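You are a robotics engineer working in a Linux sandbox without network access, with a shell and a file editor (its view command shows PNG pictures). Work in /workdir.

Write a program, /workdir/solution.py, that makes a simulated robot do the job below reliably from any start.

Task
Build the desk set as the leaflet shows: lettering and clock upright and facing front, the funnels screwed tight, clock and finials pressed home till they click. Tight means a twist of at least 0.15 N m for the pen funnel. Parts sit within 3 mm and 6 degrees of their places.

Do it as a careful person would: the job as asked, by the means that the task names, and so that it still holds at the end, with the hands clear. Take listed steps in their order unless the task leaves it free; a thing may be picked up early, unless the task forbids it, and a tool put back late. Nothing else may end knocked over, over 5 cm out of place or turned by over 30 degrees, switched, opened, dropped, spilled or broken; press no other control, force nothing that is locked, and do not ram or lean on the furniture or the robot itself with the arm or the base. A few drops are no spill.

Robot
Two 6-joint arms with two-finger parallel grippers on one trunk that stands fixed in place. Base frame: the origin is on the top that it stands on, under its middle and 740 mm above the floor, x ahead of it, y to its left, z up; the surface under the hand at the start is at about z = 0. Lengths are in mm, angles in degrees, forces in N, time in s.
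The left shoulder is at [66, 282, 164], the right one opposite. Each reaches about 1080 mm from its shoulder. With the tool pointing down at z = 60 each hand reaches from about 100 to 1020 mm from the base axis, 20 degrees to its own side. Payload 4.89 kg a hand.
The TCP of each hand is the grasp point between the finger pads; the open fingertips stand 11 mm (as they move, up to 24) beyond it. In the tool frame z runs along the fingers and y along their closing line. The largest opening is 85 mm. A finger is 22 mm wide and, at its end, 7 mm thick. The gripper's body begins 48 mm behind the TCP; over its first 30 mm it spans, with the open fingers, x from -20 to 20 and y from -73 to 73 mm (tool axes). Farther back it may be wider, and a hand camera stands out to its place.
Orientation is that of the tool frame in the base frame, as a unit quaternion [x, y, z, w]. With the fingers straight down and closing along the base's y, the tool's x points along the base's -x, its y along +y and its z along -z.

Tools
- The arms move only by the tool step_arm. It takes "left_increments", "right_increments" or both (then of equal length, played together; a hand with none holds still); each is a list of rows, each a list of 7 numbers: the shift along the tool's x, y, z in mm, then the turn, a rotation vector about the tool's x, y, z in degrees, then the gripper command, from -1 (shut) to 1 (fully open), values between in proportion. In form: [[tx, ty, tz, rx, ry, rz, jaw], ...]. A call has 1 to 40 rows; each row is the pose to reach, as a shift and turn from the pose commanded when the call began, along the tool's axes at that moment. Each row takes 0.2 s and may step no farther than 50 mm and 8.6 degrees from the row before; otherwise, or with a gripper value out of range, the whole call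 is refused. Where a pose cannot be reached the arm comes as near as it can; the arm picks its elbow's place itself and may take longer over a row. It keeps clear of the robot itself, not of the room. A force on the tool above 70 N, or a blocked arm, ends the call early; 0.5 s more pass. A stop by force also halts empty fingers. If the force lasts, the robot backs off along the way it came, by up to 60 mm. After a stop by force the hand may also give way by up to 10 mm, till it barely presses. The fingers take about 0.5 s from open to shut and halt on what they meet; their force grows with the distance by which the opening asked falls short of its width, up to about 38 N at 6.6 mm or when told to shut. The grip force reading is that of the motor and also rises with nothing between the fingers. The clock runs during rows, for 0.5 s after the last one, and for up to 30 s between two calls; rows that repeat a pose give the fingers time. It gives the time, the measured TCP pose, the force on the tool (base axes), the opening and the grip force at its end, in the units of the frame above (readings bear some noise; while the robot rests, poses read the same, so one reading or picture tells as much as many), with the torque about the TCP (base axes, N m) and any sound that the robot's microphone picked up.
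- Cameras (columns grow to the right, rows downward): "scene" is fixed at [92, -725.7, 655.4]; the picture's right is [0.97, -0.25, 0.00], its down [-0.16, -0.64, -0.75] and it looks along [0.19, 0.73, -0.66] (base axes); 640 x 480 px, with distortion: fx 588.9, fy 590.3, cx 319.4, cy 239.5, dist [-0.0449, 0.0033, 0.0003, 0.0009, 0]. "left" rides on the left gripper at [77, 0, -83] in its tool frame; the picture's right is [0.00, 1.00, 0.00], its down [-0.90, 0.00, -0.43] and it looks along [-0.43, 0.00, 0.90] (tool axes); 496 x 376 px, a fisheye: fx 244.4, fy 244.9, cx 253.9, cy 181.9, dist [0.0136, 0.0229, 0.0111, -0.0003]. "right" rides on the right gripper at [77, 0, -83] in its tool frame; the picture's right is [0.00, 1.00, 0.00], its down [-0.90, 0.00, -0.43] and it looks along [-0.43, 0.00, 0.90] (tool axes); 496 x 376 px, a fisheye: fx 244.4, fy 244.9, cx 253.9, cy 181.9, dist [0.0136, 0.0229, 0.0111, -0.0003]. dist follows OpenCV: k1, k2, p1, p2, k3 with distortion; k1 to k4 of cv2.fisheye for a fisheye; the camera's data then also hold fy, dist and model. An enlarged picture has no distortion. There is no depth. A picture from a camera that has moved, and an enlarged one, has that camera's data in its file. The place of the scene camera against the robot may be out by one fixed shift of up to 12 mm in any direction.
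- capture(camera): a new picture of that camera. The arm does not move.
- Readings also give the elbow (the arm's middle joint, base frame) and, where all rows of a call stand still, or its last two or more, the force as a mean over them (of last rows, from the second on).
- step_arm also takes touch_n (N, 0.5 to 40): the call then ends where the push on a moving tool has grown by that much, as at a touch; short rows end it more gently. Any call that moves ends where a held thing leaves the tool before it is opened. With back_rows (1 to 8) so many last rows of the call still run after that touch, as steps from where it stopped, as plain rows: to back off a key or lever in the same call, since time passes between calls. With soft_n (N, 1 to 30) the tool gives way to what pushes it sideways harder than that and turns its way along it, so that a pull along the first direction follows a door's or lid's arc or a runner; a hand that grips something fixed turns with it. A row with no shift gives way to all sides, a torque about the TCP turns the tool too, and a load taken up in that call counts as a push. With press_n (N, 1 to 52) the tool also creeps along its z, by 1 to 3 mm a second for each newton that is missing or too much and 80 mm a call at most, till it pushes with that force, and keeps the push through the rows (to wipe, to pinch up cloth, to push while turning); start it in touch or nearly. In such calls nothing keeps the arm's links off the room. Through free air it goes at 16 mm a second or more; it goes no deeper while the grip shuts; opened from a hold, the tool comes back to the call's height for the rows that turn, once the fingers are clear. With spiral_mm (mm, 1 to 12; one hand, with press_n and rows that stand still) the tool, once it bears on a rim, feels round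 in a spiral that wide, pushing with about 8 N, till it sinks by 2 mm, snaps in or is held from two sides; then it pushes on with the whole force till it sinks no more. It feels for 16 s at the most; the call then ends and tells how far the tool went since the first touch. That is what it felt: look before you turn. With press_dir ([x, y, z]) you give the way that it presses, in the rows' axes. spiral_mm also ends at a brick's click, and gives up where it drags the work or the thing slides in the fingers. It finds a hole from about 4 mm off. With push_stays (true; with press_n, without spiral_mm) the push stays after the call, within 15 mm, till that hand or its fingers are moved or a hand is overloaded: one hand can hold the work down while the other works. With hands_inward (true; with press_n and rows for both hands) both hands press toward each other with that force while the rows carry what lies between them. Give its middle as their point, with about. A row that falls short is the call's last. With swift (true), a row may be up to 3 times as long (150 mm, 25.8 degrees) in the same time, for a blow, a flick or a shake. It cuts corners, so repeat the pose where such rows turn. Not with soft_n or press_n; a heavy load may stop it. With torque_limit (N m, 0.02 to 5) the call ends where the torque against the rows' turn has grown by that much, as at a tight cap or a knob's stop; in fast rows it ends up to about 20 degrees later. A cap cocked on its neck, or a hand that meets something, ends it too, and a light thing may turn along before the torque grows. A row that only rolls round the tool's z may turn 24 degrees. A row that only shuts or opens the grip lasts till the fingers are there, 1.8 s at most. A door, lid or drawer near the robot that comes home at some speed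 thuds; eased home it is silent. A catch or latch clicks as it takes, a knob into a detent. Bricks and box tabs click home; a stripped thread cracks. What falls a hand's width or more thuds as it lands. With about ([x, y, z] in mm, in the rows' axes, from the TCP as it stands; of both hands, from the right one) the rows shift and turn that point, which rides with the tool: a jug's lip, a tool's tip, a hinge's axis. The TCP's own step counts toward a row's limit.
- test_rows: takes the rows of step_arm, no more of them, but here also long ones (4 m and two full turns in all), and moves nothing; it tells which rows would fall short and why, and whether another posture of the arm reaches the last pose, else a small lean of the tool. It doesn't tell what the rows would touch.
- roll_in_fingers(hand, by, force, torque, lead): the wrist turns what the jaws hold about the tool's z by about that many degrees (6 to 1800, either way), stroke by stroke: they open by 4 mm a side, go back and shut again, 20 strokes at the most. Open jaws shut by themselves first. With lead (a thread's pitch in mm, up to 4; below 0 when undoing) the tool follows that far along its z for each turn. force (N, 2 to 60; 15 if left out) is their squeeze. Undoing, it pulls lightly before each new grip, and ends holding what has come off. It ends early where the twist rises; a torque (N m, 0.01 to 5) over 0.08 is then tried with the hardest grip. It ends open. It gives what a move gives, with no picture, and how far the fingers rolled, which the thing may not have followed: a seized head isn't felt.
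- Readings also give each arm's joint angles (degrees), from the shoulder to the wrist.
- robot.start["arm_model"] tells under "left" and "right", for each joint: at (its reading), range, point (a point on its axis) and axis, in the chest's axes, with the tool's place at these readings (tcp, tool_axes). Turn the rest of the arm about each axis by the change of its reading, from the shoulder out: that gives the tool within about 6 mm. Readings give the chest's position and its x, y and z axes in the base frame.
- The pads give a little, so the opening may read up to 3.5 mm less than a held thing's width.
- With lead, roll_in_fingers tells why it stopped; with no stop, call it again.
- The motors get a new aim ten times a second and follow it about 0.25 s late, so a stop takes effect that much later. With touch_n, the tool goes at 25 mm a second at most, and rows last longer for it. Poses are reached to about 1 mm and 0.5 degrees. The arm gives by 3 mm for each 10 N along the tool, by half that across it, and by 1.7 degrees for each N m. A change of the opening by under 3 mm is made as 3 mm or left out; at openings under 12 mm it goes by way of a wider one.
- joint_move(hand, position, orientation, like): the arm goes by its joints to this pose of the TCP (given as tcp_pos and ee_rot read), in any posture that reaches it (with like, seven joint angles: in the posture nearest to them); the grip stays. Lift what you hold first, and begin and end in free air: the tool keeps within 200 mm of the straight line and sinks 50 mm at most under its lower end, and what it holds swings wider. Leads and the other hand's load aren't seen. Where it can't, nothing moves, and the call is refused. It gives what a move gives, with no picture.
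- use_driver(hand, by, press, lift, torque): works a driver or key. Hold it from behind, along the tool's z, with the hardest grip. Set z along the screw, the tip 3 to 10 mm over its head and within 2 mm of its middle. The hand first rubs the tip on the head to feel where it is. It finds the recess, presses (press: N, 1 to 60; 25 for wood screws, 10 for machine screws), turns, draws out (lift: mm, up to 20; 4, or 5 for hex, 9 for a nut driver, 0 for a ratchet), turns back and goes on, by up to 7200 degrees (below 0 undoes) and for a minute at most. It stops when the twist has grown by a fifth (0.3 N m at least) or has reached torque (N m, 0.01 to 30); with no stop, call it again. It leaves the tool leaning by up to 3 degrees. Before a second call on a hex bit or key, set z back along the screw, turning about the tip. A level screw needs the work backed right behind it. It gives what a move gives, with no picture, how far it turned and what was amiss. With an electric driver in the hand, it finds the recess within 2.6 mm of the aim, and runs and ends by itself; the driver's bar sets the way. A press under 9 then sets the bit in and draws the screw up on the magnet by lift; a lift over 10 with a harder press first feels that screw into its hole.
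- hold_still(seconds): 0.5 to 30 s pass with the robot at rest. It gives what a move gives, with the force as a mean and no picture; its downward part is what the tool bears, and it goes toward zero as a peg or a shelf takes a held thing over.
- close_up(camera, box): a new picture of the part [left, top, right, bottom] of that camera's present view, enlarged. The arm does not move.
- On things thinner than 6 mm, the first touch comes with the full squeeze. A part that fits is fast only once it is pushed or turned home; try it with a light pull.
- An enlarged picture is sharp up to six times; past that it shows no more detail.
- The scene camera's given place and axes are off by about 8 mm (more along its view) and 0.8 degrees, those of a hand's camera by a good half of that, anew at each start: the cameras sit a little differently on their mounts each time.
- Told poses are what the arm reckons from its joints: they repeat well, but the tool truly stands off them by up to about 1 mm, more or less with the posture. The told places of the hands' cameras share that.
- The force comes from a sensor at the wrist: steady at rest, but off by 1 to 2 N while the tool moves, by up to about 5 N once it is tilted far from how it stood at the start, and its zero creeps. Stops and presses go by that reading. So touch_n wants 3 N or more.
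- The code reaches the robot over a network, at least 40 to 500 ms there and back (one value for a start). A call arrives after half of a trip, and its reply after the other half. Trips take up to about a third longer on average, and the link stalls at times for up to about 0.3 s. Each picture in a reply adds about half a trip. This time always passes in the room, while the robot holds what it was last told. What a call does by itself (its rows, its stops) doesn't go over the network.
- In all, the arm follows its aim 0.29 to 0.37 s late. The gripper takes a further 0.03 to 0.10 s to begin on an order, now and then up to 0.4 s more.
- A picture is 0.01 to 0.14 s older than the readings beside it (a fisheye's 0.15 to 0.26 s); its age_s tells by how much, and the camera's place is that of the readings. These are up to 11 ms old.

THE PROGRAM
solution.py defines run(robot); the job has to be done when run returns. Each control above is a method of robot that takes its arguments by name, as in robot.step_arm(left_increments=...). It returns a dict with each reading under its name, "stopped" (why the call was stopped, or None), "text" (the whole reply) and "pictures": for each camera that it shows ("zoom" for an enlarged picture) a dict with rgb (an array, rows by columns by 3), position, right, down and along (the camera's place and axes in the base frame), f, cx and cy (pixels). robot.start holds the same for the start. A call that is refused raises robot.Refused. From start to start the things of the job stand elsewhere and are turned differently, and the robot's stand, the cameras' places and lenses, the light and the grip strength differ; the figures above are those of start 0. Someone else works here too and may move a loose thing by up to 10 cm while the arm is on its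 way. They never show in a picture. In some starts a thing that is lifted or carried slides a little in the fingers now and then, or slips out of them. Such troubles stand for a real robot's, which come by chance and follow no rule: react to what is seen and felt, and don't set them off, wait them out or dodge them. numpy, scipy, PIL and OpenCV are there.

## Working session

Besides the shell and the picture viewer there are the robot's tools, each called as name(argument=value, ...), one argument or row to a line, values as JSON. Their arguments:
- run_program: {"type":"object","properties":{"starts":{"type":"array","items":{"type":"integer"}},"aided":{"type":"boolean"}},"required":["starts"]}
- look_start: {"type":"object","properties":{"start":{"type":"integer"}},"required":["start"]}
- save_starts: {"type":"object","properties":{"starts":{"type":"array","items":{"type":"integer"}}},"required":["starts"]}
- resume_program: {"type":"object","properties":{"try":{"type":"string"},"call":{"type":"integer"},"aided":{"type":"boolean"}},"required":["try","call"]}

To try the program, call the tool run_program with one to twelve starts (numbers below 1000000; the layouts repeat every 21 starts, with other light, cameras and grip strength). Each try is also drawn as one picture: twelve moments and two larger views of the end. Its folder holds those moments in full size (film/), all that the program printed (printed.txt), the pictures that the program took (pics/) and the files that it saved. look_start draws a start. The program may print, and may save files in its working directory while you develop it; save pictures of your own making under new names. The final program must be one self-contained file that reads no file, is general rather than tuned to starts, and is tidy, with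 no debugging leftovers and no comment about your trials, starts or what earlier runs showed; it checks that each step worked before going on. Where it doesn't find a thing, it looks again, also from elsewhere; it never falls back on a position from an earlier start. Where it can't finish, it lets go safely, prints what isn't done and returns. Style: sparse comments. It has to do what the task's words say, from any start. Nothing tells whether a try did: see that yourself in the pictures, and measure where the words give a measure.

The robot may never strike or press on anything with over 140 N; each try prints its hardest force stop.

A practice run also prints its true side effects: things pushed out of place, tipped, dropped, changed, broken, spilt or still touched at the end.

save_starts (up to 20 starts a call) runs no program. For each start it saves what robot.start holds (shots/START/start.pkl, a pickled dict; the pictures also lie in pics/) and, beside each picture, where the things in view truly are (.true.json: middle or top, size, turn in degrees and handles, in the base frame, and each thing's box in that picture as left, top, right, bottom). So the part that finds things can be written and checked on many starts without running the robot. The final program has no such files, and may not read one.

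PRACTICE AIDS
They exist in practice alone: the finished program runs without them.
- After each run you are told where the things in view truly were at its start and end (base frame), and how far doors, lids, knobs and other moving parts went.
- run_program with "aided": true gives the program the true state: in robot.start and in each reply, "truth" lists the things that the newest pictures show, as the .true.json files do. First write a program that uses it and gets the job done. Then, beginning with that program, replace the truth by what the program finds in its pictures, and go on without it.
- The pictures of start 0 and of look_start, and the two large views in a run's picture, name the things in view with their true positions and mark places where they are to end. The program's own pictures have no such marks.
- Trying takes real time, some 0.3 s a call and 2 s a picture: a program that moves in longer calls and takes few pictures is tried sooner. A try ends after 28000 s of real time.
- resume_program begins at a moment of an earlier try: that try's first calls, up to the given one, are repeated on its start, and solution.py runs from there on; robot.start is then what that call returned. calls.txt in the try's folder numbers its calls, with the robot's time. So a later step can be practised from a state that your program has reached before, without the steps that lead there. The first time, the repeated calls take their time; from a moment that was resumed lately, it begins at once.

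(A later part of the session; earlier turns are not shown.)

```bash
cd /workdir && sed -n 400,780p dev/p7_work.py; cat dev/p8_dbg.py
```

```text
    prop = next((pose for _, pose in props(cell, hand, place.hosts[0].thing, [goal])[0][:12] if backs(pose)), None)
    del hand.refused[known:]
    try:
        if prop is None:
            raise Trouble('the other hand does not get behind the clock case')
        tare = approach(hand, place, goal, way)
        hand.play(line(hand.T, moved(goal, -0.5 * way), 1.0), soft_n=1, touch_n=8)
        log('  entered', 'short %.2f' % short_of(hand, goal, way), -hand.read('force') @ way - tare)  # dbg
        if short_of(hand, goal, way) > 3.5:
            raise Trouble('the clock does not go in')
        helper.move(moved(prop, -3 * way), step=0.8, touch_n=4)
        strokes = 0
        while CLICK not in hand.sounds and strokes < 12 and -hand.read('force') @ way < tare + 36:
            strokes += 1
            if not together(cell, {hand: 1.5 * way, helper: -1.2 * way}) or short_of(hand, goal, way) > 5:
                break
            log('  squeeze', 'short %.2f' % short_of(hand, goal, way), -hand.read('force') @ way - tare, helper.read('force') @ way, hand.sounds)  # dbg
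        while (pushes := np.array([-hand.read('force') @ way - tare, helper.read('force') @ way])).min() > 4.5 and strokes:
            strokes -= 1
            together(cell, {hand: -0.3 * pushes.min() * way, helper: 0.3 * pushes.min() * way})
            log('  eased', 'short %.2f' % short_of(hand, goal, way), -hand.read('force') @ way - tare, helper.read('force') @ way)  # dbg
    finally:
        helper.play([moved(helper.T, 4 * way), moved(helper.T, 5 * way + 15 * Z), moved(helper.T, 5 * way + 45 * Z)])
    if CLICK not in hand.sounds:
        raise Trouble('the clock did not click')


def press_finial(hand, place, goal, way):
    tare = slide_in(hand, place, goal, way, 1.5)
    for newtons in (20, 30):
        if CLICK not in hand.sounds:
            why = push(hand, way, tare + newtons)
            log('  press', newtons, why, untwist(inv(goal) @ hand.T), hand.read('force'), hand.sounds)  # dbg
    if CLICK not in hand.sounds:
        raise Trouble('the finial did not click')


def screw_funnel(hand, place, goal, way):
    slide_in(hand, place, goal, way, 5)
    grasp = hand.width

    def roll(by, **options):
        why = hand.note(hand.robot.roll_in_fingers(hand=hand.name, by=by, force=30, lead=np.sign(by) * PITCH, **options))
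        log('  roll', why, untwist(inv(goal) @ hand.T), hand.width)  # dbg
        return why or ''

    why = next(filter(None, (roll(1800, torque=TIGHT) for _ in range(4))), '')
    if 'twist' not in why or short_of(hand, goal, way) > 3:
        any(roll(-1800) or hand.width < grasp + 2 for _ in range(3))
        hand.jaws(0)
        raise Trouble('the funnel did not come tight on its seat')


def gauge_sign(cell, hand, place):
    """Seen edge-on, the sign doesn't show how far it hangs out of the fingers, so it is set down on a pillar's pin."""
    load, level = hand.held, place.goal(cell.base)[:3, :3]
    under_pads = apply(inv(load.pose), (0, 0, 0)) * X
    goals = [frame(apply(host.thing.T, PILLAR.high * Z), level) @ frame(-under_pads) @ inv(load.pose) for host in place.hosts]
    goal = max(goals, key=lambda goal: cell.space(hand, as_it_is=True).slack(goal, 2))
    if hand.move(moved(goal, 13 * Z), step=15):
        raise Trouble('the hand does not get over the pillar')
    hang = feel(hand, moved(goal, -7 * Z), 3.5, 0.8) - 7
    hand.move(moved(hand.T, 12 * Z))
    if hang < -6:
        raise Trouble('the sign does not meet the pin')
    ray = max(apply(load.pose, [(42.5, 0, 17), (-42.5, 0, 17)]), key=lambda end: end[0]) - hand.lens[:3, 3]
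    load.pose = moved(load.pose, ray * (hang + 0.5) / ray[2])
    log('  gauge', hang)  # dbg


def slot_sign(cell, hand, place, views):
    """The slots have no lead-in, so the corner under the camera goes in first, then the other, each lined up by eye."""
    load, sign = hand.held, hand.held.thing
    near = int(np.sign(load.pose[0, 0]))
    area = np.vstack([extent(host.thing, 2) for host in place.hosts])

    def mouths(end):
        middle = place.goal(cell.base) @ shift(z=place.depth)
        return middle @ shift(apply(inv(middle) @ place.hosts[end > 0].thing.T, (5, 0, 52))[0] - end * 41)

    def aim(end, lean, reach, height, aside=0.0):
        near_corner = shift(near * reach, aside * (end == near), height) @ turn(Z, end * aside / 1.48 * (end != near))
        return mouths(end) @ near_corner @ turn(Y, near * lean) @ shift(-near * 42.5) @ inv(load.pose)

    def corner(end):
        return apply(inv(mouths(end)) @ hand.T @ load.pose, (end * 42.5, 0, 0))

    def line_up(end, pose, aside):
        for _ in range(3):
            goal = aim(end, *pose, aside)
            hand.play([moved(goal, 3 * Z), moved(goal, 1.5 * Z), goal])
            view = snap(hand, np.vstack([area, extent(sign, 3, hand.T @ load.pose)]))
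            if end == near:
                check_load(hand, view)
            refit_seat(cell, place, views + [view])
            keep(view, 'sign corner', cell.things)  # dbg
            log('  corner', end, aside, corner(end))  # dbg
            if abs(corner(end)[1] - aside) < 0.25 and corner(end)[2] < 4:
                break

    def dips(end):
        depth, hinge = corner(end)[2] + 3.5, hand.T @ load.pose @ shift(near * 42.5)
        goal = moved(hand.T, -depth * Z) if end == near else hinge @ turn(Y, -near * depth / 1.48) @ inv(hinge) @ hand.T
        why = hand.play(line(hand.T, goal, 0.5, 0.3), touch_n=3)
        log('  dip', why and why[:18], corner(end), hand.read('force'), hand.read('wrist_torque'))  # dbg
        return not why or corner(end)[2] < -1.8

    gauge_sign(cell, hand, place)
    hand.move(aim(near, 9.5, 41, 14), step=15)
    for end, pose in (near, (9.5, 41, 2)), (-near, (5, 42.9, -5.4)):
        for aside in 0, 0.55, -0.55, 0, 1.1, -1.1, 1.6, -1.6:
            line_up(end, pose, aside)
            if dips(end):
                break
        else:
            raise Trouble('the sign does not find its slots')
        if end == near:
            hand.move(aim(end, 9.5, 41.3, -5.4))
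    goal = aim(-near, 0, 42.8, -place.depth)
    hand.move(moved(goal, (place.depth - 11) * Z), step=2, touch_n=4)
    all(hand.play(line(hand.T, goal, 2.0), soft_n=1, touch_n=5) and short_of(hand, goal, -Z) > 3 for _ in range(3))
    log('  down', untwist(inv(goal) @ hand.T), hand.read('force'))  # dbg
    if short_of(hand, goal, -Z) > 12:
        raise Trouble('the sign does not go down')


def judge(cell, place, view):
    """What the view tells of the part in its place; where it shows the part, the part's pose is set."""
    thing, goal = place.thing, place.goal(cell.base)
    if thing.kind is SIGN and abs(unit(view.camera[:3, 3] - thing.middle) @ goal[:3, 1]) < 0.25:
        return UNCLEAR
    before, thing.T = thing.T, goal
    keep(view, f'{thing.kind.name} done', cell.things)  # dbg
    T, share = fit(thing, [view], (0.5, 0.5, 1.5, 1.5, 1.5, 2), cell.things, FINE)
    pivot = frame(thing.pivot)
    for lean in (0, 8, -8) if thing.kind in (CASE, CASED_CLOCK) else (0,):
        thing.T = goal @ pivot @ turn(X, lean) @ inv(pivot)
        far, far_share = fit(thing, [view], (1, 1, 5, 4, 4, 2), cell.things, WIDE[2:] + FINE)
        if far_share > max(share + 0.15, 0.55):
            T, share = far, far_share
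    thing.T, off = goal, untwist(inv(goal @ pivot) @ T @ pivot)
    colour = cover(view, thing, goal, backdrop(view, thing, cell.things))
    log('  verify', thing.kind.name, off, 'share %.2f' % share, 'cover', colour and round(colour, 2))  # dbg
    if share < 0.4:
        thing.T = before
        return GONE if colour is not None and colour < 0.2 else UNCLEAR
    thing.T = T
    degrees = {PEN: 8, CASED_CLOCK: 2.6}.get(thing.kind, 5)
    return HOME if np.linalg.norm(off[:3]) < 2.8 and np.linalg.norm(off[3:]) < degrees else ASKEW


def verify(cell, hand, place, view=None, free=True):
    """Looks at the part in its place, from more sides if need be; two looks must speak against it.

    A part that is gone is forgotten. One that sits askew counts as loose again if it is free to be lifted.
    """
    thing, looks = place.thing, [judge(cell, place, view)] if view else []
    for turned in 90, 20, 160:
        if HOME in looks:
            break
        try:
            vantage(cell, hand, thing.middle, cell.base.T @ turn(Z, turned) @ DOWN, 110, 70)
        except Trouble:
            continue
        view = snap(hand, extent(thing, 30))
        refit_base(cell, [view])
        looks.append(judge(cell, place, view))
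    against = [look for look in looks if look in (ASKEW, GONE)]
    verdict = HOME if HOME in looks else min(against) if len(against) > 1 else UNCLEAR
    thing.fitted = verdict != GONE and not (verdict == ASKEW and free)
    if not thing.fitted:
        place.thing = None
    elif verdict == ASKEW:
        print(f'The {thing.kind.name} looks askew, but can no longer be moved.')
    if verdict == GONE:
        cell.things.remove(thing)
    elif thing.fitted and verdict != HOME:
        thing.T = place.goal(cell.base)
    return verdict


def onlooker(cell):
    return min(cell.hands, key=lambda hand: (bool(hand.held), hand.arm.mirror[1] * cell.base.T[1, 3]))


def inspect(cell, steps):
    """Looks over the parts that were fitted; returns whether they all still are."""
    hand, fitted = onlooker(cell), [place for place in steps if place.thing]
    if fitted:
        vantage(cell, hand, apply(cell.base.T, (0, 0, 50)), cell.base.T @ turn(Z, 90) @ DOWN, 90, 190)
        view = snap(hand, np.vstack([extent(place.thing, 15) for place in fitted]))
        refit_base(cell, [view])
    for place in fitted:
        if all(host.thing for host in place.hosts):
            verify(cell, hand, place, view, free=place.kind in (CASE, CASED_CLOCK, PEN))
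        else:
            cell.things.remove(place.thing)
            place.thing = None
    return all(place.thing for place in fitted)


def find_seated(cell, place):
    """A part that is nowhere else to be seen may have slid into its place. If it has yet to be made fast, it stays loose."""
    thing = place.thing = Thing(place.kind, place.goal(cell.base), place.sunk, cell.base)
    cell.things.append(thing)
    if verify(cell, onlooker(cell), place, free=place.kind is not CLOCK) in (GONE, UNCLEAR):
        place.thing, cell.things = None, [t for t in cell.things if t is not thing]
        raise Lost(f'no {place.kind.name} is to be seen')
    if place.kind in (FINIAL, FUNNEL):
        place.thing, thing.fitted = None, False


def unite(cell, steps):
    """Once the clock has clicked in, it and its case are one part."""
    case, clock = steps[0], steps.pop(1)
    cell.things.remove(clock.thing)
    case.kind = case.thing.kind = CASED_CLOCK
    verify(cell, onlooker(cell), case)


def fit_part(cell, move, thing, place):
    hand, kind = move.hand, thing.kind
    goal, way, views = bring(cell, move, thing, place)
    hand.sounds = ''
    try:
        if kind is SIGN:
            slot_sign(cell, hand, place, views)
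        elif kind is CLOCK:
            press_clock(cell, hand, place, goal, way)
        else:
            {FINIAL: press_finial, FUNNEL: screw_funnel}.get(kind, slide_in)(hand, place, goal, way)
    except Trouble:
        if CLICK not in hand.sounds or kind not in (CLOCK, FINIAL):
            if hand.move(moved(hand.T, -way * (place.standoff - short_of(hand, goal, way))), step=5, touch_n=9):
                let_go(hand, move.grip.release)
                raise Lost(f'the {kind.name} is stuck')
            raise
    let_go(hand, move.grip.release, max(RETREAT, between_fingers(kind, move.grip) * (kind is PEN) + 8))
    thing.sunk, thing.seat, thing.fitted, place.thing = place.sunk, cell.base, True, thing
    verdict = verify(cell, hand, place, snap(hand, extent(thing, 10)), free=kind not in (CLOCK, FINIAL, FUNNEL))
    if not thing.fitted:
        raise (Lost if verdict == GONE else Trouble)(f'the {kind.name} is not in its place')
    for hand in cell.hands:
        hand.refused.clear()


# ---------------------------------------------------------------- the job

CARRIES, TROUBLES = 80, 25
TROUBLES = 8  # dbg


def choose(cell, place):
    """Picks the handiest loose part for the place and looks at it; returns it, the move and the views."""
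    (_, move), thing = min(((plan(cell, t, place), t) for t in cell.loose(place.kind)), key=lambda p: p[0][0])
    views = []
    for _ in range(2):
        hand = move.hand if move else cell.hands[int(thing.middle[1] < 0)]
        if views and views[0].hand is hand:
            break
        views = examine(cell, hand, thing, thing.T @ move.grip.tool if move else DOWN)
        cost, move = plan(cell, thing, place, prefer=hand)
    while not move and cell.daring < 18:
        cell.daring += 6
        cost, move = plan(cell, thing, place)
    if not move:
        cell.daring = 0
        raise Lost(f'there is no way to take the {thing.kind.name}')
    log(place.kind.name, move.hand.name, 'cost %.0f' % cost, 'tilt %.0f' % angle_between(-move.grip.tool[:3, 2], Z), 'to', 'place' if move.rest is None else move.rest[:3, 3])  # dbg
    return thing, move, views


def put_aside(cell, hand):
    """Lowers whatever the hand holds to a bare spot on the table and lets go."""
    thing = hand.held.thing
    for spot in free_spots(cell, thing):
        R = frame(R=hand.T[:3, :3])
        low = moved(R, spot - Z * min(apply(R @ hand.held.pose, thing.kind.points)[:, 2].min(), -30))
        try:
            cell.travel(hand, moved(low, 50 * Z))
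        except Trouble:
            continue
        hand.move(moved(low, -30 * Z), step=4, touch_n=4)
        let_go(hand, hand.width + 16, 50)
        break


def carry(cell, place):
    """One carry of a part, to its place or to where it can be taken better."""
    hand = next((hand for hand in cell.hands if hand.held), None)
    if hand:
        thing = hand.held.thing
        thing.T = hand.T @ hand.held.pose
        move = None if hand.held.unsure or thing.kind is not place.kind else plan(cell, thing, place)[1]
        if not move:
            put_aside(cell, hand)
            raise Lost(f'the {thing.kind.name} had to be put down')
    else:
        thing, move, views = choose(cell, place)
        take(cell, move, thing, views)
    mark(cell, STEPS, 'held ' + thing.kind.name)  # dbg
    if STOP == thing.kind.name: raise SystemExit  # dbg
    if move.rest is None:
        fit_part(cell, move, thing, place)
    else:
        lay_down(cell, move, thing)
    cell.tried, cell.daring = [], 0


def dropped(cell):
    """Forgets loads that are gone; returns whether there was one."""
    gone = False
    for hand in cell.hands:
        load, hand.held = hand.held, None
        if load and hand.jaws(0) < EMPTY:
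            load.thing.holder, gone = None, True
        else:
            hand.held = load
    return gone


def build(cell, steps):
    """Works through the steps, looking round afresh whenever something is amiss; returns whether all is done."""
    unsure, troubles = True, 0
    if RESUME: unsure = False  # dbg
    for _ in range(CARRIES):
        try:
            if unsure:
                survey(cell, steps)
            unsure = False
            if steps[1].kind is CLOCK and steps[1].thing:
                unite(cell, steps)
                unsure = not steps[0].thing
                continue
            place = next((place for place in steps if not place.thing), None)
            if SKIP: place = next((place for place in steps if not place.thing and place.kind.name not in SKIP), None) or exit()  # dbg
            if not place:
                if inspect(cell, steps):
                    return True
                raise Lost('a part is no longer in its place')
            mark(cell, steps, place.kind.name)  # dbg
            (carry if cell.loose(place.kind) else find_seated)(cell, place)
        except Trouble as trouble:
            print(f'Trying again: {trouble}.')
            troubles += 1
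            unsure = dropped(cell) or unsure or isinstance(trouble, Lost)
            if troubles > TROUBLES:
                break
    return False


def run(robot):
    robot = Counted(robot)  # dbg
    cell, steps = Cell(robot), places()
    globals()["STEPS"] = steps  # dbg
    if RESUME: more = restore(cell, steps)  # dbg
    if RESUME and 'experiment' in globals(): return experiment(cell, steps, more)  # dbg
    for hand in cell.hands:
        if RESUME: break  # dbg
        hand.move(moved(hand.T, Z * max(0, 340 - hand.T[2, 3])))
    done = build(cell, steps)
    for hand in cell.hands:
        try:
            if hand.held:
                put_aside(cell, hand)
            if hand.T[2, 3] < 260:
                any(cell.drive(hand, hand.arm.pose(q)) for q in PARKS)
        except Trouble as trouble:
            print(f'The {hand.name} hand could not withdraw: {trouble}.')
    left = [place.kind.name for place in steps if not place.thing] or ['the last check']
    print('The desk set is built.' if done else f'Not done: {", ".join(left)}.')
_run = run  # dbg
def run(robot):  # dbg
    try: _run(robot)  # dbg
    except SystemExit: pass  # dbg
    finally: pickle.dump(SAVED, open('x.pkl', 'wb')); open('log.txt', 'w').write(LOG.getvalue())  # dbg
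```

```bash
cd /workdir && ls runs | tail -20; cat dev/brief.sh; cat dev/show.py; ls runs/034_start15; grep -v "^ *[0-9]* ckpt" runs/034_start15/log.txt | cut -c1-200 | head -150
```

```text
028_start8
029_start10
029_start11
029_start12
029_start4
029_start5
029_start6
029_start7
029_start9
030_start0
031_start12
031_start4
031_start7
031_start9
032_start12
033_start12
034_start13
034_start15
034_start16
034_start17
#!/bin/bash
grep -E "Trying|Not done|is built|Traceback|Error| cost |roll |not taken|missing \['|could not|heard|dip " /workdir/runs/$1/log.txt -h | cut -c1-${2:-150} | uniq
from load import *
KINDS={k.name:k for k in vars(S).values() if isinstance(k,Kind)}
def things_of(v):
    out=[]
    for n,T,sunk,held in v.extra['things']:
        t=Thing(KINDS[n],T,sunk); t.isheld=held; t.oriented=True; out.append(t)
    return out
def pic(v,lines=True):
    im=np.ascontiguousarray(np.uint8(np.clip(v.balanced*170,0,255)))
    if lines:
        ts=[t for t in things_of(v) if t.kind not in (RACK,BOARD,NEXT_DOOR,LEAFLET) and v.shows(t.middle,-100)]
        for t in ts:
            for piece,P,at,n,_ in outline(v,v.camera,t.T,t,(np.zeros(im.shape[:2],np.uint8),)*2):
                for a in at[::2]: cv2.circle(im,np.int32(a*8).tolist(),5,(0,255,255),-1,cv2.LINE_AA,3)
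    return im
if __name__=='__main__':
    V,H=load(sys.argv[1] if sys.argv[1].endswith('pkl') else glob.glob(f'/workdir/runs/{sys.argv[1]}*')[0]+'/x.pkl')
    if len(sys.argv)<3: print(list(V)); sys.exit()
    ks=list(V); sel=[]
    for a in sys.argv[2].split(','):
        if '-' in a: x,y=a.split('-'); sel+=ks[int(x):int(y)+1]
        else: sel.append(ks[int(a)])
    lines=not(len(sys.argv)>3 and sys.argv[3]=='raw')
    mont([pic(V[k],lines) for k in sel],'/tmp/o.png',cols=min(len(sel),3 if len(sel)<10 else 4),names=sel)
calls.txt
film
film.png
log.txt
pics
printed.txt
solution.py
x.pkl
  57 lens left 6 [-2.02 -2.32  2.04 -0.22  0.08  0.4 ] [159.93  33.    -0.24] 112.43660081514922
  89 lens right 6 [ -9.37   0.21 -10.21   0.07  -0.47  -0.06] [158.97  32.61   1.14] 112.37374984674442
  89 found [('base', 159, 33, 21), ('rack', 263, 237, 18), ('sign', 263, 237, 41), ('pillar', 188, 266, 51), ('pillar', 187, 210, 51), ('pen', 343, 262, 80), ('pen', 339, 209, 81), ('board', 269, -179
 120   examined clock case left [0.99] [ 0.08 -0.26 -0.83]
 120   marks [-2.24  0.    3.    0.  ]
 120   at [348.     8.59  10.03] axis [ 1.   -0.01  0.  ] yaw -90.5 share 0.97 True
 120 clock case left cost 83 tilt 70 to [338.  48.   0.]
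 123   pre-grasp [ 0.29  0.13 -0.15 -0.01 -0.   -0.02] share 0.99
 127   feel None left 0.27 off [ 0.59  0.17 -0.27  0.16 -0.12  0.05] F [-0.4 -0.6  0.5] 
 128   width 56.0 37.4 F [-1.4  0.   3.7]
 137   load [-0.25  0.1   0.21 -0.02  0.02  0.07] shares [0.95 0.85] 56.0
 141   feel None left 0.42 off [ 0.31  0.   -0.36  0.03 -0.14 -0.3 ] F [-2.7 -0.8  1.9] 
 150   examined clock case left [1.0] [-0.35 -0.9  -1.19]
 150   marks [ 1.2  -1.21  0.   -1.21]
 150   at [337.65  47.05  43.31] axis [-0.  0.  1.] yaw 19.9 share 1.00 True
 150 clock case left cost 4 tilt 0 to place
 152   pre-grasp [ 0.12 -0.32 -0.29 -0.03 -0.02  0.01] share 1.00
 157   feel None left -0.53 off [-0.42 -0.08  0.54 -0.3  -0.02  0.  ] F [-0.1 -0.4  0.2] 
 158   width 56.0 37.5 F [ 0.  -0.6  0.4]
 165   base [ 0.28 -0.68 -0.91 -0.   -0.    0.05] share 1.00
 166   load [-0.17  0.03  0.25  0.12  0.07 -0.04] shares [0.93 0.87] 56.0
 166   base [ 0.04  0.14 -0.48  0.   -0.    0.06] share 0.91
 168   above [-0.02  0.   -0.01  0.03  0.05 -0.04]
 170   above [ 0.09  0.26  0.09  0.03  0.05 -0.04]
 172   slid None False short -0.89 [-0.14 -0.17  0.89 -0.08  0.03 -0.04] F [ 2.3 -1.2  5.3] 
 176   verify clock case [ 0.16 -0.31 -1.03 -0.25 -0.03 -0.07] share 0.95 cover 0.85
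 186   examined clock left [1.0] [-0.82 -0.06  0.45]
 186   at [254.49 357.21   8.54] axis [-0. -0.  1.] yaw 21.5 share 1.00 True
 186 clock left cost 83 tilt 35 to [260. 386.   0.]
 194   pre-grasp [0.47 0.17 0.08 0.02 0.   0.04] share 1.00
 198   feel None left -0.08 off [-0.57  0.22  0.07  0.27  0.13  0.25] F [-0.6 -0.7  0.6] 
 200   width 44.8 37.6 F [-0.6 -0.7  0.8]
 204   load [ 0.46  0.12 -0.1  -0.13 -0.01  0.13] shares [0.91 0.83] 44.8
 208   feel stopped in row 5 (left hand): the force on the tool changed by as much as was asked; the commanded pose now lies on the row's line, as far along as the tool got left 1.03 off [ 0.54  0.33 
 222   examined clock left [0.99] [-0.77 -0.19  0.03]
 222   at [259.44 386.13   8.54] axis [-0. -0.  1.] yaw -19.9 share 0.99 True
 222 clock left cost 22 tilt 50 to place
 229   pre-grasp [ 0.19  0.25 -0.01  0.04  0.02 -0.01] share 1.00
 232   feel None left -0.06 off [ 0.09 -0.03  0.06  0.1  -0.    0.04] F [ 0.4 -0.9  0.4] 
 234   width 44.8 37.5 F [ 0.3 -1.   0.9]
 245   base [-0.41 -0.5  -0.36 -0.01 -0.    0.06] share 0.57
 245   host [ 0.38  0.36 -0.16  0.12  0.08 -0.08] share 0.87
 247   load [ 1.13  0.14  0.29 -0.45  0.01  0.36] shares [0.82 0.75] 44.8
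 247   base [-0.12  0.75 -0.07 -0.01 -0.02  0.28] share 0.55
 247   host [ 0.51  0.36 -0.01  0.15 -0.13 -0.26] share 0.86
 256   above [-0.67 -0.15  0.73  0.13 -0.21  0.18]
 258   above [ 0.97  0.35 -0.53 -0.28 -0.26 -0.3 ]
 261   entered short 0.64 2.1380164730290683
 264   squeeze short 1.29 5.674886638971653 4.1900993386421215 
 266   squeeze short 1.09 9.31358478579377 6.888949636856282 
 267   squeeze short 1.00 12.805742724612463 10.212211254109604 
 269   squeeze short 1.13 16.55273059241254 12.82809883817441 
 271     reply heard snap
 271     reply heard snap
 271   squeeze short -0.10 21.042372087159936 16.935235462667176 snap
 274   eased short 0.18 3.4633400851583174 1.6695779953584198
 278   verify clock [ 1.03  9.71 15.52 -1.63  4.65 -0.27] share 0.99 cover -0.05
 286   base [-0.02 -0.96  0.14 -0.01  0.01 -0.37] share 0.77
 286   verify clock [-0.33 -1.24  0.19  0.63 -0.11 -0.07] share 0.06 cover 0.08
 290   base [-0.01  0.36 -0.06  0.    0.    0.02] share 0.85
 290   verify clock [-0.16 -0.22 -0.16  1.21  1.58 -0.24] share 0.03 cover -0.05
 298   base [ 0.51 -0.32 -0.18 -0.   -0.01 -0.07] share 0.80
 298   verify clock [ 0.12  0.4  -0.46 -1.28  0.38 -0.08] share 0.03 cover -0.11
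 298 The clock looks askew, but can no longer be moved.
 302   base [-0.65 -0.11 -0.11 -0.   -0.    0.02] share 0.86
 302   verify cased clock [ 1.35 -1.99  6.81  8.28 -1.7   4.5 ] share 0.61 cover 0.13
 306   base [ 0.43  0.41  0.08  0.    0.   -0.22] share 0.67
 306   verify cased clock [-0.02  0.06  0.14 -0.48 -0.14  1.42] share 0.07 cover -0.01
 315   base [-0.02 -0.29 -0.09  0.   -0.01  0.21] share 0.87
 315   verify cased clock [ 0.92 -2.47  9.58 10.37 -4.97  1.85] share 0.59 cover 0.01
 336 found [('base', 159, 33, 20), ('cased clock', 149, 27, 64), ('rack', 262, 237, 18), ('sign', 262, 237, 41), ('pillar', 187, 266, 51), ('pillar', 187, 211, 51), ('pen', 342, 263, 80), ('pen', 338,
 360   examined cased clock left [0.24] [1.39 3.75 0.68]
 360 Trying again: the cased clock is not where it was.
 379 found [('base', 159, 34, 19), ('rack', 262, 238, 18), ('sign', 262, 238, 41), ('pillar', 187, 266, 51), ('pillar', 187, 211, 51), ('pen', 342, 263, 80), ('pen', 338, 210, 81), ('board', 269, -179
 430 found [('base', 160, 33, 20), ('rack', 262, 238, 18), ('sign', 262, 238, 41), ('pillar', 187, 267, 51), ('pillar', 187, 211, 51), ('pen', 342, 263, 80), ('pen', 339, 210, 81), ('board', 269, -178
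 472   examined cased clock left [0.37, 0.73, 0.37] [10.52  4.23 -0.4 ]
 472   at [155.77  31.02  65.3 ] axis [0. 0. 1.] yaw 118.7 share 0.72 True
 472 cased clock left cost 2 tilt 0 to place
 485   pre-grasp [ 0.66  0.06 -0.5  -0.08 -0.07  0.  ] share 0.72
 489   feel None left 0.58 off [-0.3  -0.1  -0.58  0.09 -0.04 -0.11] F [ 0.6  0.1 -0.3] snap
 490   width 56.0 37.3 F [ 0.9 -0.3 -0.4]
 494   base [-0.53  0.11 -0.12 -0.   -0.    0.02] share 1.00
 496   load [-0.1   0.14  0.11 -0.03  0.06  0.02] shares [0.64 0.55] 56.0
 496   base [ 0.21  0.03 -0.05  0.   -0.    0.01] share 0.89
 498   above [ 0.4  -0.15 -0.18  0.09 -0.35  0.1 ]
 499   above [-0.62 -0.57  0.13 -0.14  0.19  0.1 ]
 502   slid None False short -1.22 [-0.65 -0.47  1.23  0.02 -0.02 -0.49] F [ 0.8 -1.3  4.2] 
 505   verify cased clock [ 0.2  -0.26 -1.12  0.03  0.02  0.1 ] share 0.60 cover 0.5
 520   examined pillar right [0.81] [-0.33 -1.06  0.45]
 520   marks [0.07 0.16 0.37 4.92]
 520   at [186.57 209.44  51.7 ] axis [0. 0. 1.] yaw 179.2 share 0.81 False
 520 pillar right cost 6 tilt 0 to place
 528   pre-grasp [ 0.05  0.16  0.24 -0.07  0.    0.16] share 0.94
 532   feel None left -0.17 off [ 0.43  0.01  0.17  0.15  0.32 -0.06] F [0.2 0.3 0.2] snap
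 533   width 14.0 37.5 F [0.5 0.  0.2]
 539   base [-0.12  0.8   0.82 -0.    0.01  0.02] share 1.00
 540   load [ 0.15 -0.2   0.09  0.04  0.04 -0.06] shares [0.73 0.63] 14.0
 540   base [-0.43 -0.11  0.05 -0.   -0.   -0.16] share 0.99
 542   above [-0.08  0.59  0.04 -0.02  0.04  0.07]
 544   above [-0.01 -0.89  0.04 -0.02  0.04  0.07]
 547   slid None False short 0.06 [ 0.35  0.34 -0.06 -0.08  0.36  0.07] F [-0.5 -1.9 11.4] 
 550   verify pillar [ 0.2  -0.11 -0.77 -0.04 -0.83  0.23] share 0.86 cover 0.64
 561   examined pillar right [0.82] [ 0.05 -1.36  0.19]
 561   marks [4.76 0.28 0.06 0.07]
 561   at [187.1  265.35  51.3 ] axis [0.   0.01 1.  ] yaw -90.6 share 0.85 False
 561 pillar right cost 6 tilt 0 to place
 563   pre-grasp [ 0.06 -0.1   0.23  0.07 -0.06  0.08] share 0.91
 567   feel None left 0.04 off [-0.49  0.36 -0.05 -0.13  0.27  0.35] F [0.6 0.2 0.6] 
 569   width 14.0 38.0 F [0.5 0.3 0.9]
 573   base [ 0.3   0.17  0.49  0.   -0.   -0.04] share 0.99
 575   load [-0.16  0.03 -0.3   0.52  1.48 -1.  ] shares [0.55 0.66] 14.0
 575   base [-0.02 -0.02  0.   -0.    0.    0.06] share 0.99
 577   above [ 0.5   0.27  0.27 -0.15  0.    0.23]
 578   above [ 0.3   0.2  -0.03  0.32  0.09 -0.45]
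 581   slid None False short -0.58 [ 0.92 -0.54  0.55  0.27  0.82 -0.44] F [-0.8  0.7  7.3] 
 584   verify pillar [ 0.25  0.02 -0.66  0.06 -0.71 -0.32] share 0.83 cover 0.65
 595   examined sign right [0.59] [-3.71 -2.27 -5.65]
 595   marks [1.5 0. ]
 595   at [259.23 235.58  32.54] axis [-0.01 -0.01  1.  ] yaw -92.2 share 0.57 False
 595 sign right cost 6 tilt 0 to place
 601   pre-grasp [-0.96  0.11 -0.7  -0.04  4.74  1.29] share 0.73
 605   feel None left 0.02 off [ 0.25 -0.37 -0.02  0.22 -0.17  0.26] F [ 0.5 -0.2 -0.1] 
 606   width 2.0 31.7 F [-2.3  0.1  0.2]
 617   base [ 0.11  0.18 -0.13  0.    0.    0.02] share 0.86
 617   host [ 0.01  0.    0.    0.05 -0.04  0.28] share 0.83
 617   host [ 0.13  0.11 -0.    0.1   0.19 -0.73] share 0.89
 619   load [ 0.05  0.73 -0.    0.04  0.01 -0.51] shares [0.62 0.48] 2.0
 619   base [-0.06  0.13 -0.18 -0.   -0.    0.03] share 0.88
 619   host [-0.06  0.03  0.02  0.02 -0.03  0.22] share 0.45
 619   host [-0.02  0.21 -0.07  0.15 -0.08 -0.7 ] share 0.87
 627   feel None left 0.33 off [ 0.24 -0.13 -0.34 -0.09 -0.02 -0.18] F [0.9 0.3 0.5] 
 629 Trying again: the sign does not meet the pin.
 632   base [ 0.19 -0.25  0.04  0.    0.   -0.04] share 0.82
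 632   host [-0.01 -0.04  0.01  0.03  0.2   0.85] share 0.86
 632   host [ 0.13  0.1  -0.01  0.08  0.1  -0.77] share 0.89
 634   load [ 0.51  0.24  0.    0.01  0.   -0.42] shares [0.63 0.53] 2.0
 634   base [-0.43  0.37 -0.06 -0.   -0.    0.04] share 0.87
 634   host [-0.01 -0.04  0.01  0.    0.2   0.8 ] share 0.89
 634   host [ 0.02  0.18 -0.08  0.11 -0.22 -0.84] share 0.89
 642   feel None left 0.05 off [ 0.39  0.27 -0.06 -0.12  0.14  0.48] F [ 0.4  0.6 -0.4] 
 644 Trying again: the sign does not meet the pin.
 647   base [ 0.32 -0.31  0.03  0.    0.   -0.04] share 0.93
 647   host [ 0.02 -0.07  0.   -0.02 -0.1   0.54] share 0.82
 647   host [ 0.14  0.09 -0.02  0.02  0.02 -1.  ] share 0.91
 649   load [-0.13  0.13 -0.   -0.02  0.   -0.19] shares [0.65 0.55] 2.0
 649   base [-0.14  0.43 -0.11 -0.   -0.    0.03] share 0.85
 649   host [ 0.06  0.01 -0.02  0.01 -0.11  0.63] share 0.44
 649   host [ 0.    0.13 -0.08  0.04 -0.21 -0.97] share 0.86
 657   feel None left 0.17 off [ 0.13  0.32 -0.17 -0.01 -0.08  0.1 ] F [ 0.5  0.6 -0.2] 
 659 Trying again: the sign does not meet the pin.
```

```bash
cd /workdir && ./py dev/show.py 034_start15; cat runs/034_start15/printed.txt | tail -30 | cut -c1-400
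```

```text
 ['000 survey', '001 survey', '002 survey', '003 survey', '004 survey', '005 survey', '006 survey', '007 survey', '008 survey', '009 survey', '010 survey', '011 survey', '012 survey', '013 survey', '014 survey', '015 survey', '016 survey', '017 survey', '018 clock case', '019 clock case', '020 clock case pre', '021 clock case lay', '022 clock case', '023 clock case', '024 clock case pre', '025 clock case seat', '026 clock case near', '027 clock case done', '028 clock', '029 clock', '030 clock pre', '031 clock lay', '032 clock', '033 clock', '034 clock pre', '035 clock seat', '036 clock near', '037 clock done', '038 clock done', '039 clock done', '040 clock done', '041 cased clock done', '042 cased clock done', '043 cased clock done', '044 survey', '045 survey', '046 survey', '047 survey', '048 survey', '049 survey', '050 survey', '051 survey', '052 survey', '053 survey', '054 survey', '055 survey', '056 survey', '057 survey', '058 survey', '059 survey', '060 survey', '061 survey', '062 cased clock', '063 cased clock', '064 survey', '065 survey', '066 survey', '067 survey', '068 survey', '069 survey', '070 survey', '071 survey', '072 survey', '073 survey', '074 survey', '075 survey', '076 survey', '077 survey', '078 survey', '079 survey', '080 survey', '081 survey', '082 survey', '083 survey', '084 survey', '085 survey', '086 survey', '087 survey', '088 survey', '089 survey', '090 survey', '091 survey', '092 survey', '093 survey', '094 survey', '095 survey', '096 survey', '097 survey', '098 survey', '099 survey', '100 survey', '101 survey', '102 survey', '103 survey', '104 survey', '105 survey', '106 cased clock', '107 cased clock', '108 cased clock pre', '109 cased clock seat', '110 cased clock near', '111 cased clock done', '112 pillar', '113 pillar', '114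 pillar pre', '115 pillar seat', '116 pillar near', '117 pillar done', '118 pillar', '119 pillar', '120 pillar pre', '121 pillar seat', '122 pillar near', '123 pillar done', '124 sign', '125 sign', '126 sign pre', '127 sign seat', '128 sign near', '129 sign seat', '130 sign near', '131 sign seat', '132 sign near', '133 sign seat', '134 sign near', '135 sign seat', '136 sign near', '137 sign seat', '138 sign near', '139 sign seat', '140 sign near', '141 sign seat', '142 sign near']
 298 The clock looks askew, but can no longer be moved.
 360 Trying again: the cased clock is not where it was.
 629 Trying again: the sign does not meet the pin.
 644 Trying again: the sign does not meet the pin.
 659 Trying again: the sign does not meet the pin.
 675 Trying again: the sign does not meet the pin.
 690 Trying again: the sign does not meet the pin.
 706 Trying again: the sign does not meet the pin.
 721 Trying again: the sign does not meet the pin.
 736 Trying again: the sign does not meet the pin.
 751 Not done: sign, finial, finial, rosette, rosette, funnel, funnel, pen, pen.
```

```bash
cd /workdir && ./py dev/show.py 034_start15 35-43; cp /tmp/o.png /tmp/a.png; ./py dev/show.py 034_start15 124-128; cp /tmp/o.png /tmp/b.png
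```

```text
(no output)
```

View /tmp/a.png

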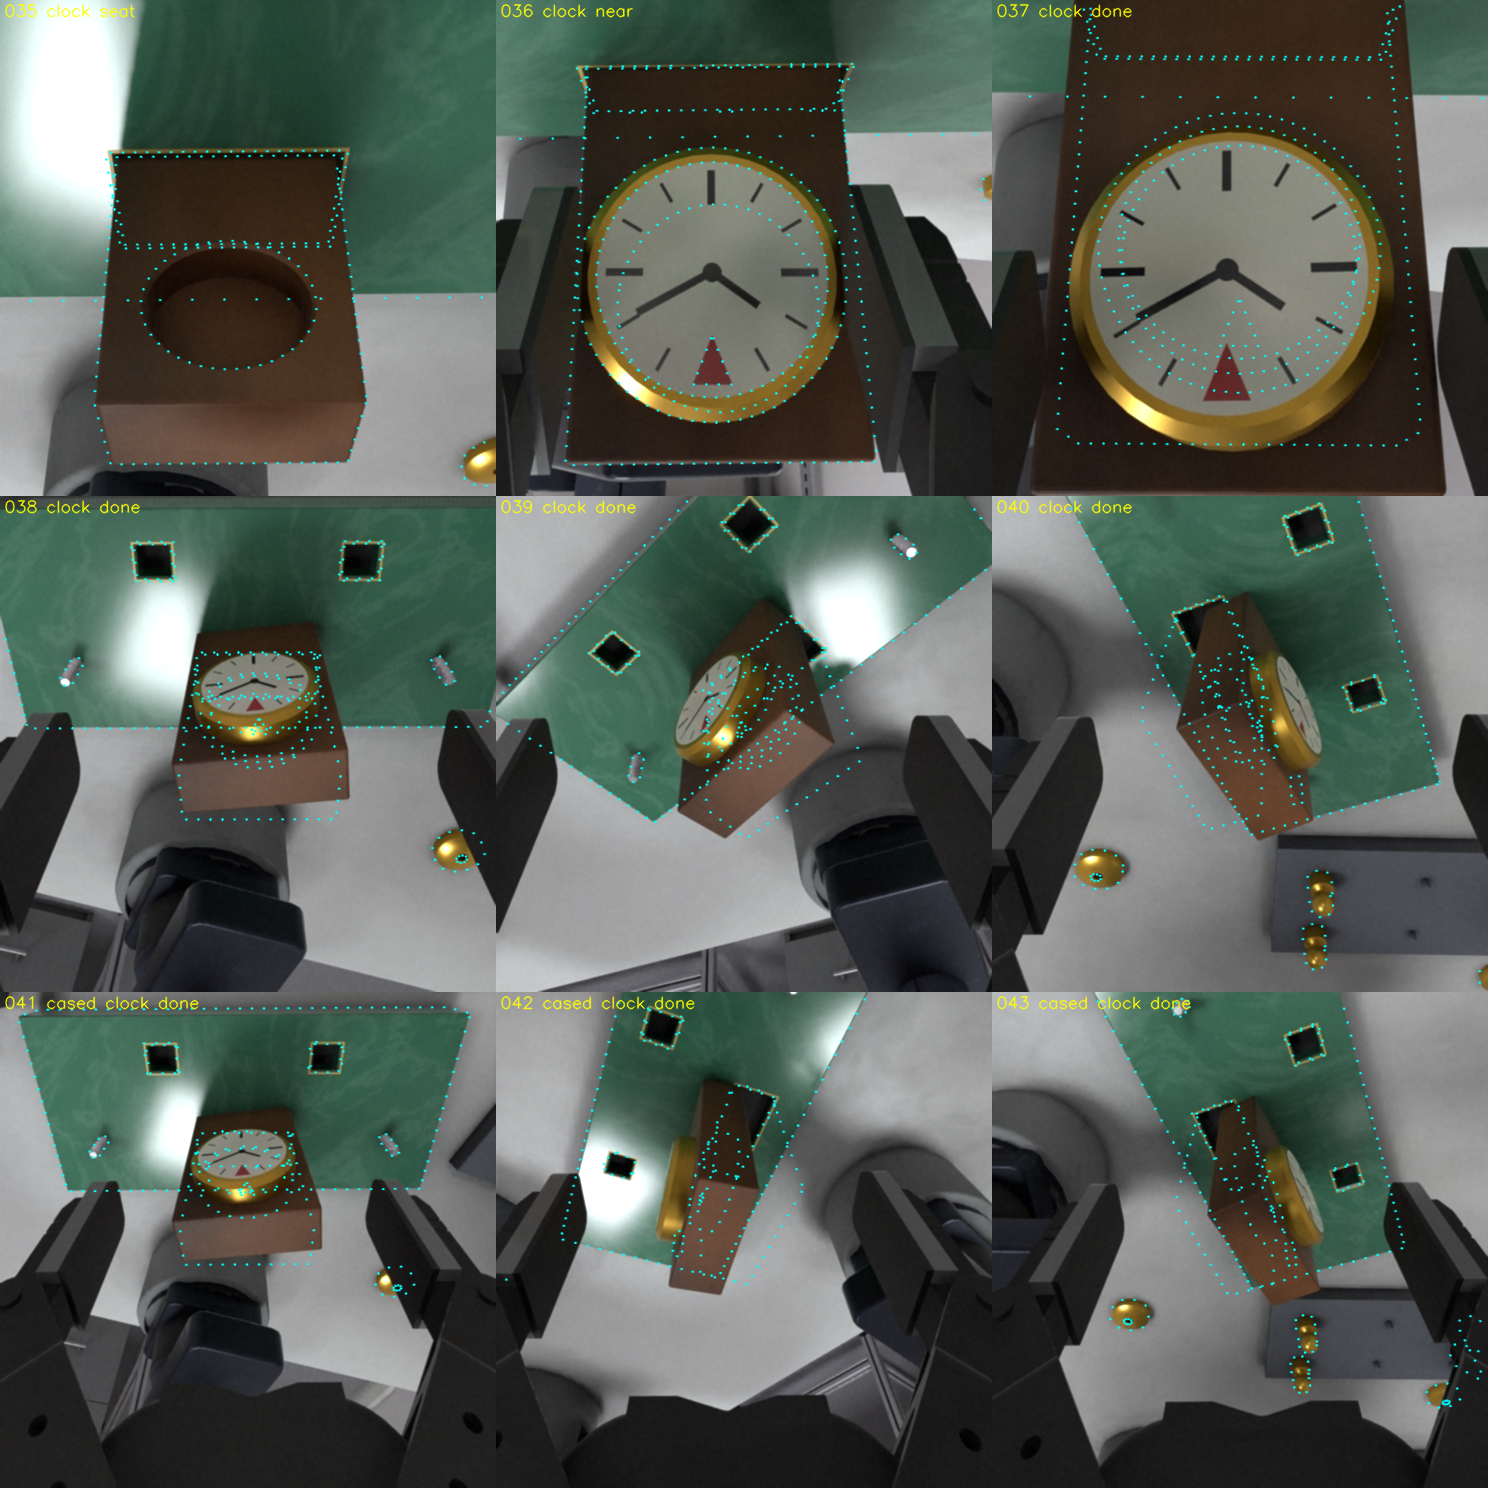

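View /tmp/b.png

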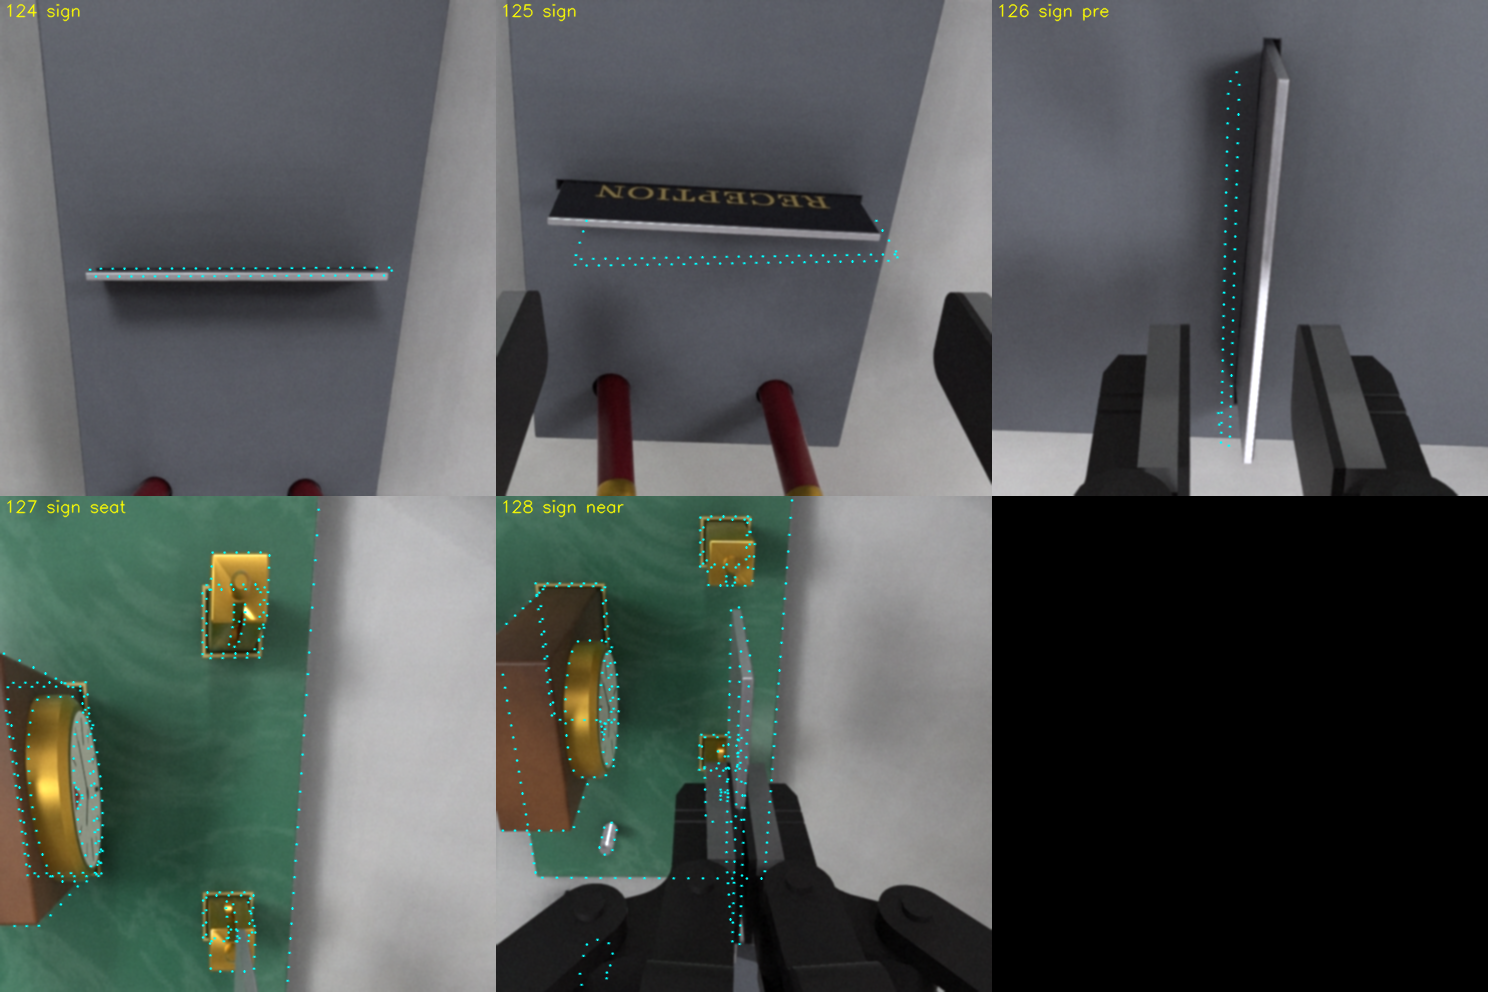

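```bash
cd /workdir && awk '$0 ~ /t *=? *2[67][0-9]\./ || $0 ~ / 2[67][0-9]\.[0-9]/' runs/034_start15/calls.txt | cut -c1-260 | head -30; echo; awk '$0 ~ / (58[4-9]|59[0-9]|60[0-9])\.[0-9]/' runs/034_start15/calls.txt | cut -c1-200 | head -30; ls runs/034_start15/film runs/034_start15/pics | head -30
```

```text
146 260.6 s step_arm
147 262.4 s step_arm
148 264.1 s step_arm
149 265.7 s step_arm
150 267.4 s step_arm
151 269.0 s step_arm
152 270.7 s step_arm
153 273.6 s step_arm
154 275.2 s step_arm
155 276.7 s step_arm
156 278.1 s step_arm
157 278.2 s close_up

335 584.5 s step_arm
336 584.6 s close_up
337 589.0 s step_arm
338 591.0 s step_arm
339 593.6 s step_arm
340 593.6 s close_up
341 595.2 s step_arm
342 595.3 s close_up
343 601.2 s step_arm
344 601.3 s close_up
345 601.5 s test_rows
346 602.7 s step_arm
347 605.0 s step_arm
348 606.5 s step_arm
349 609.3 s step_arm
runs/034_start15/film:
00_0s.png
01_23s.png
02_49s.png
03_107s.png
04_139s.png
05_176s.png
06_222s.png
07_275s.png
08_354s.png
09_517s.png
10_642s.png
11_751s.png

runs/034_start15/pics:
000_left.json
000_left.png
000_right.json
000_right.png
000_scene.json
000_scene.png
006_zoom.json
006_zoom.png
007_zoom.json
007_zoom.png
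008_zoom.json
008_zoom.png
010_zoom.json
010_zoom.png
011_zoom.json
```

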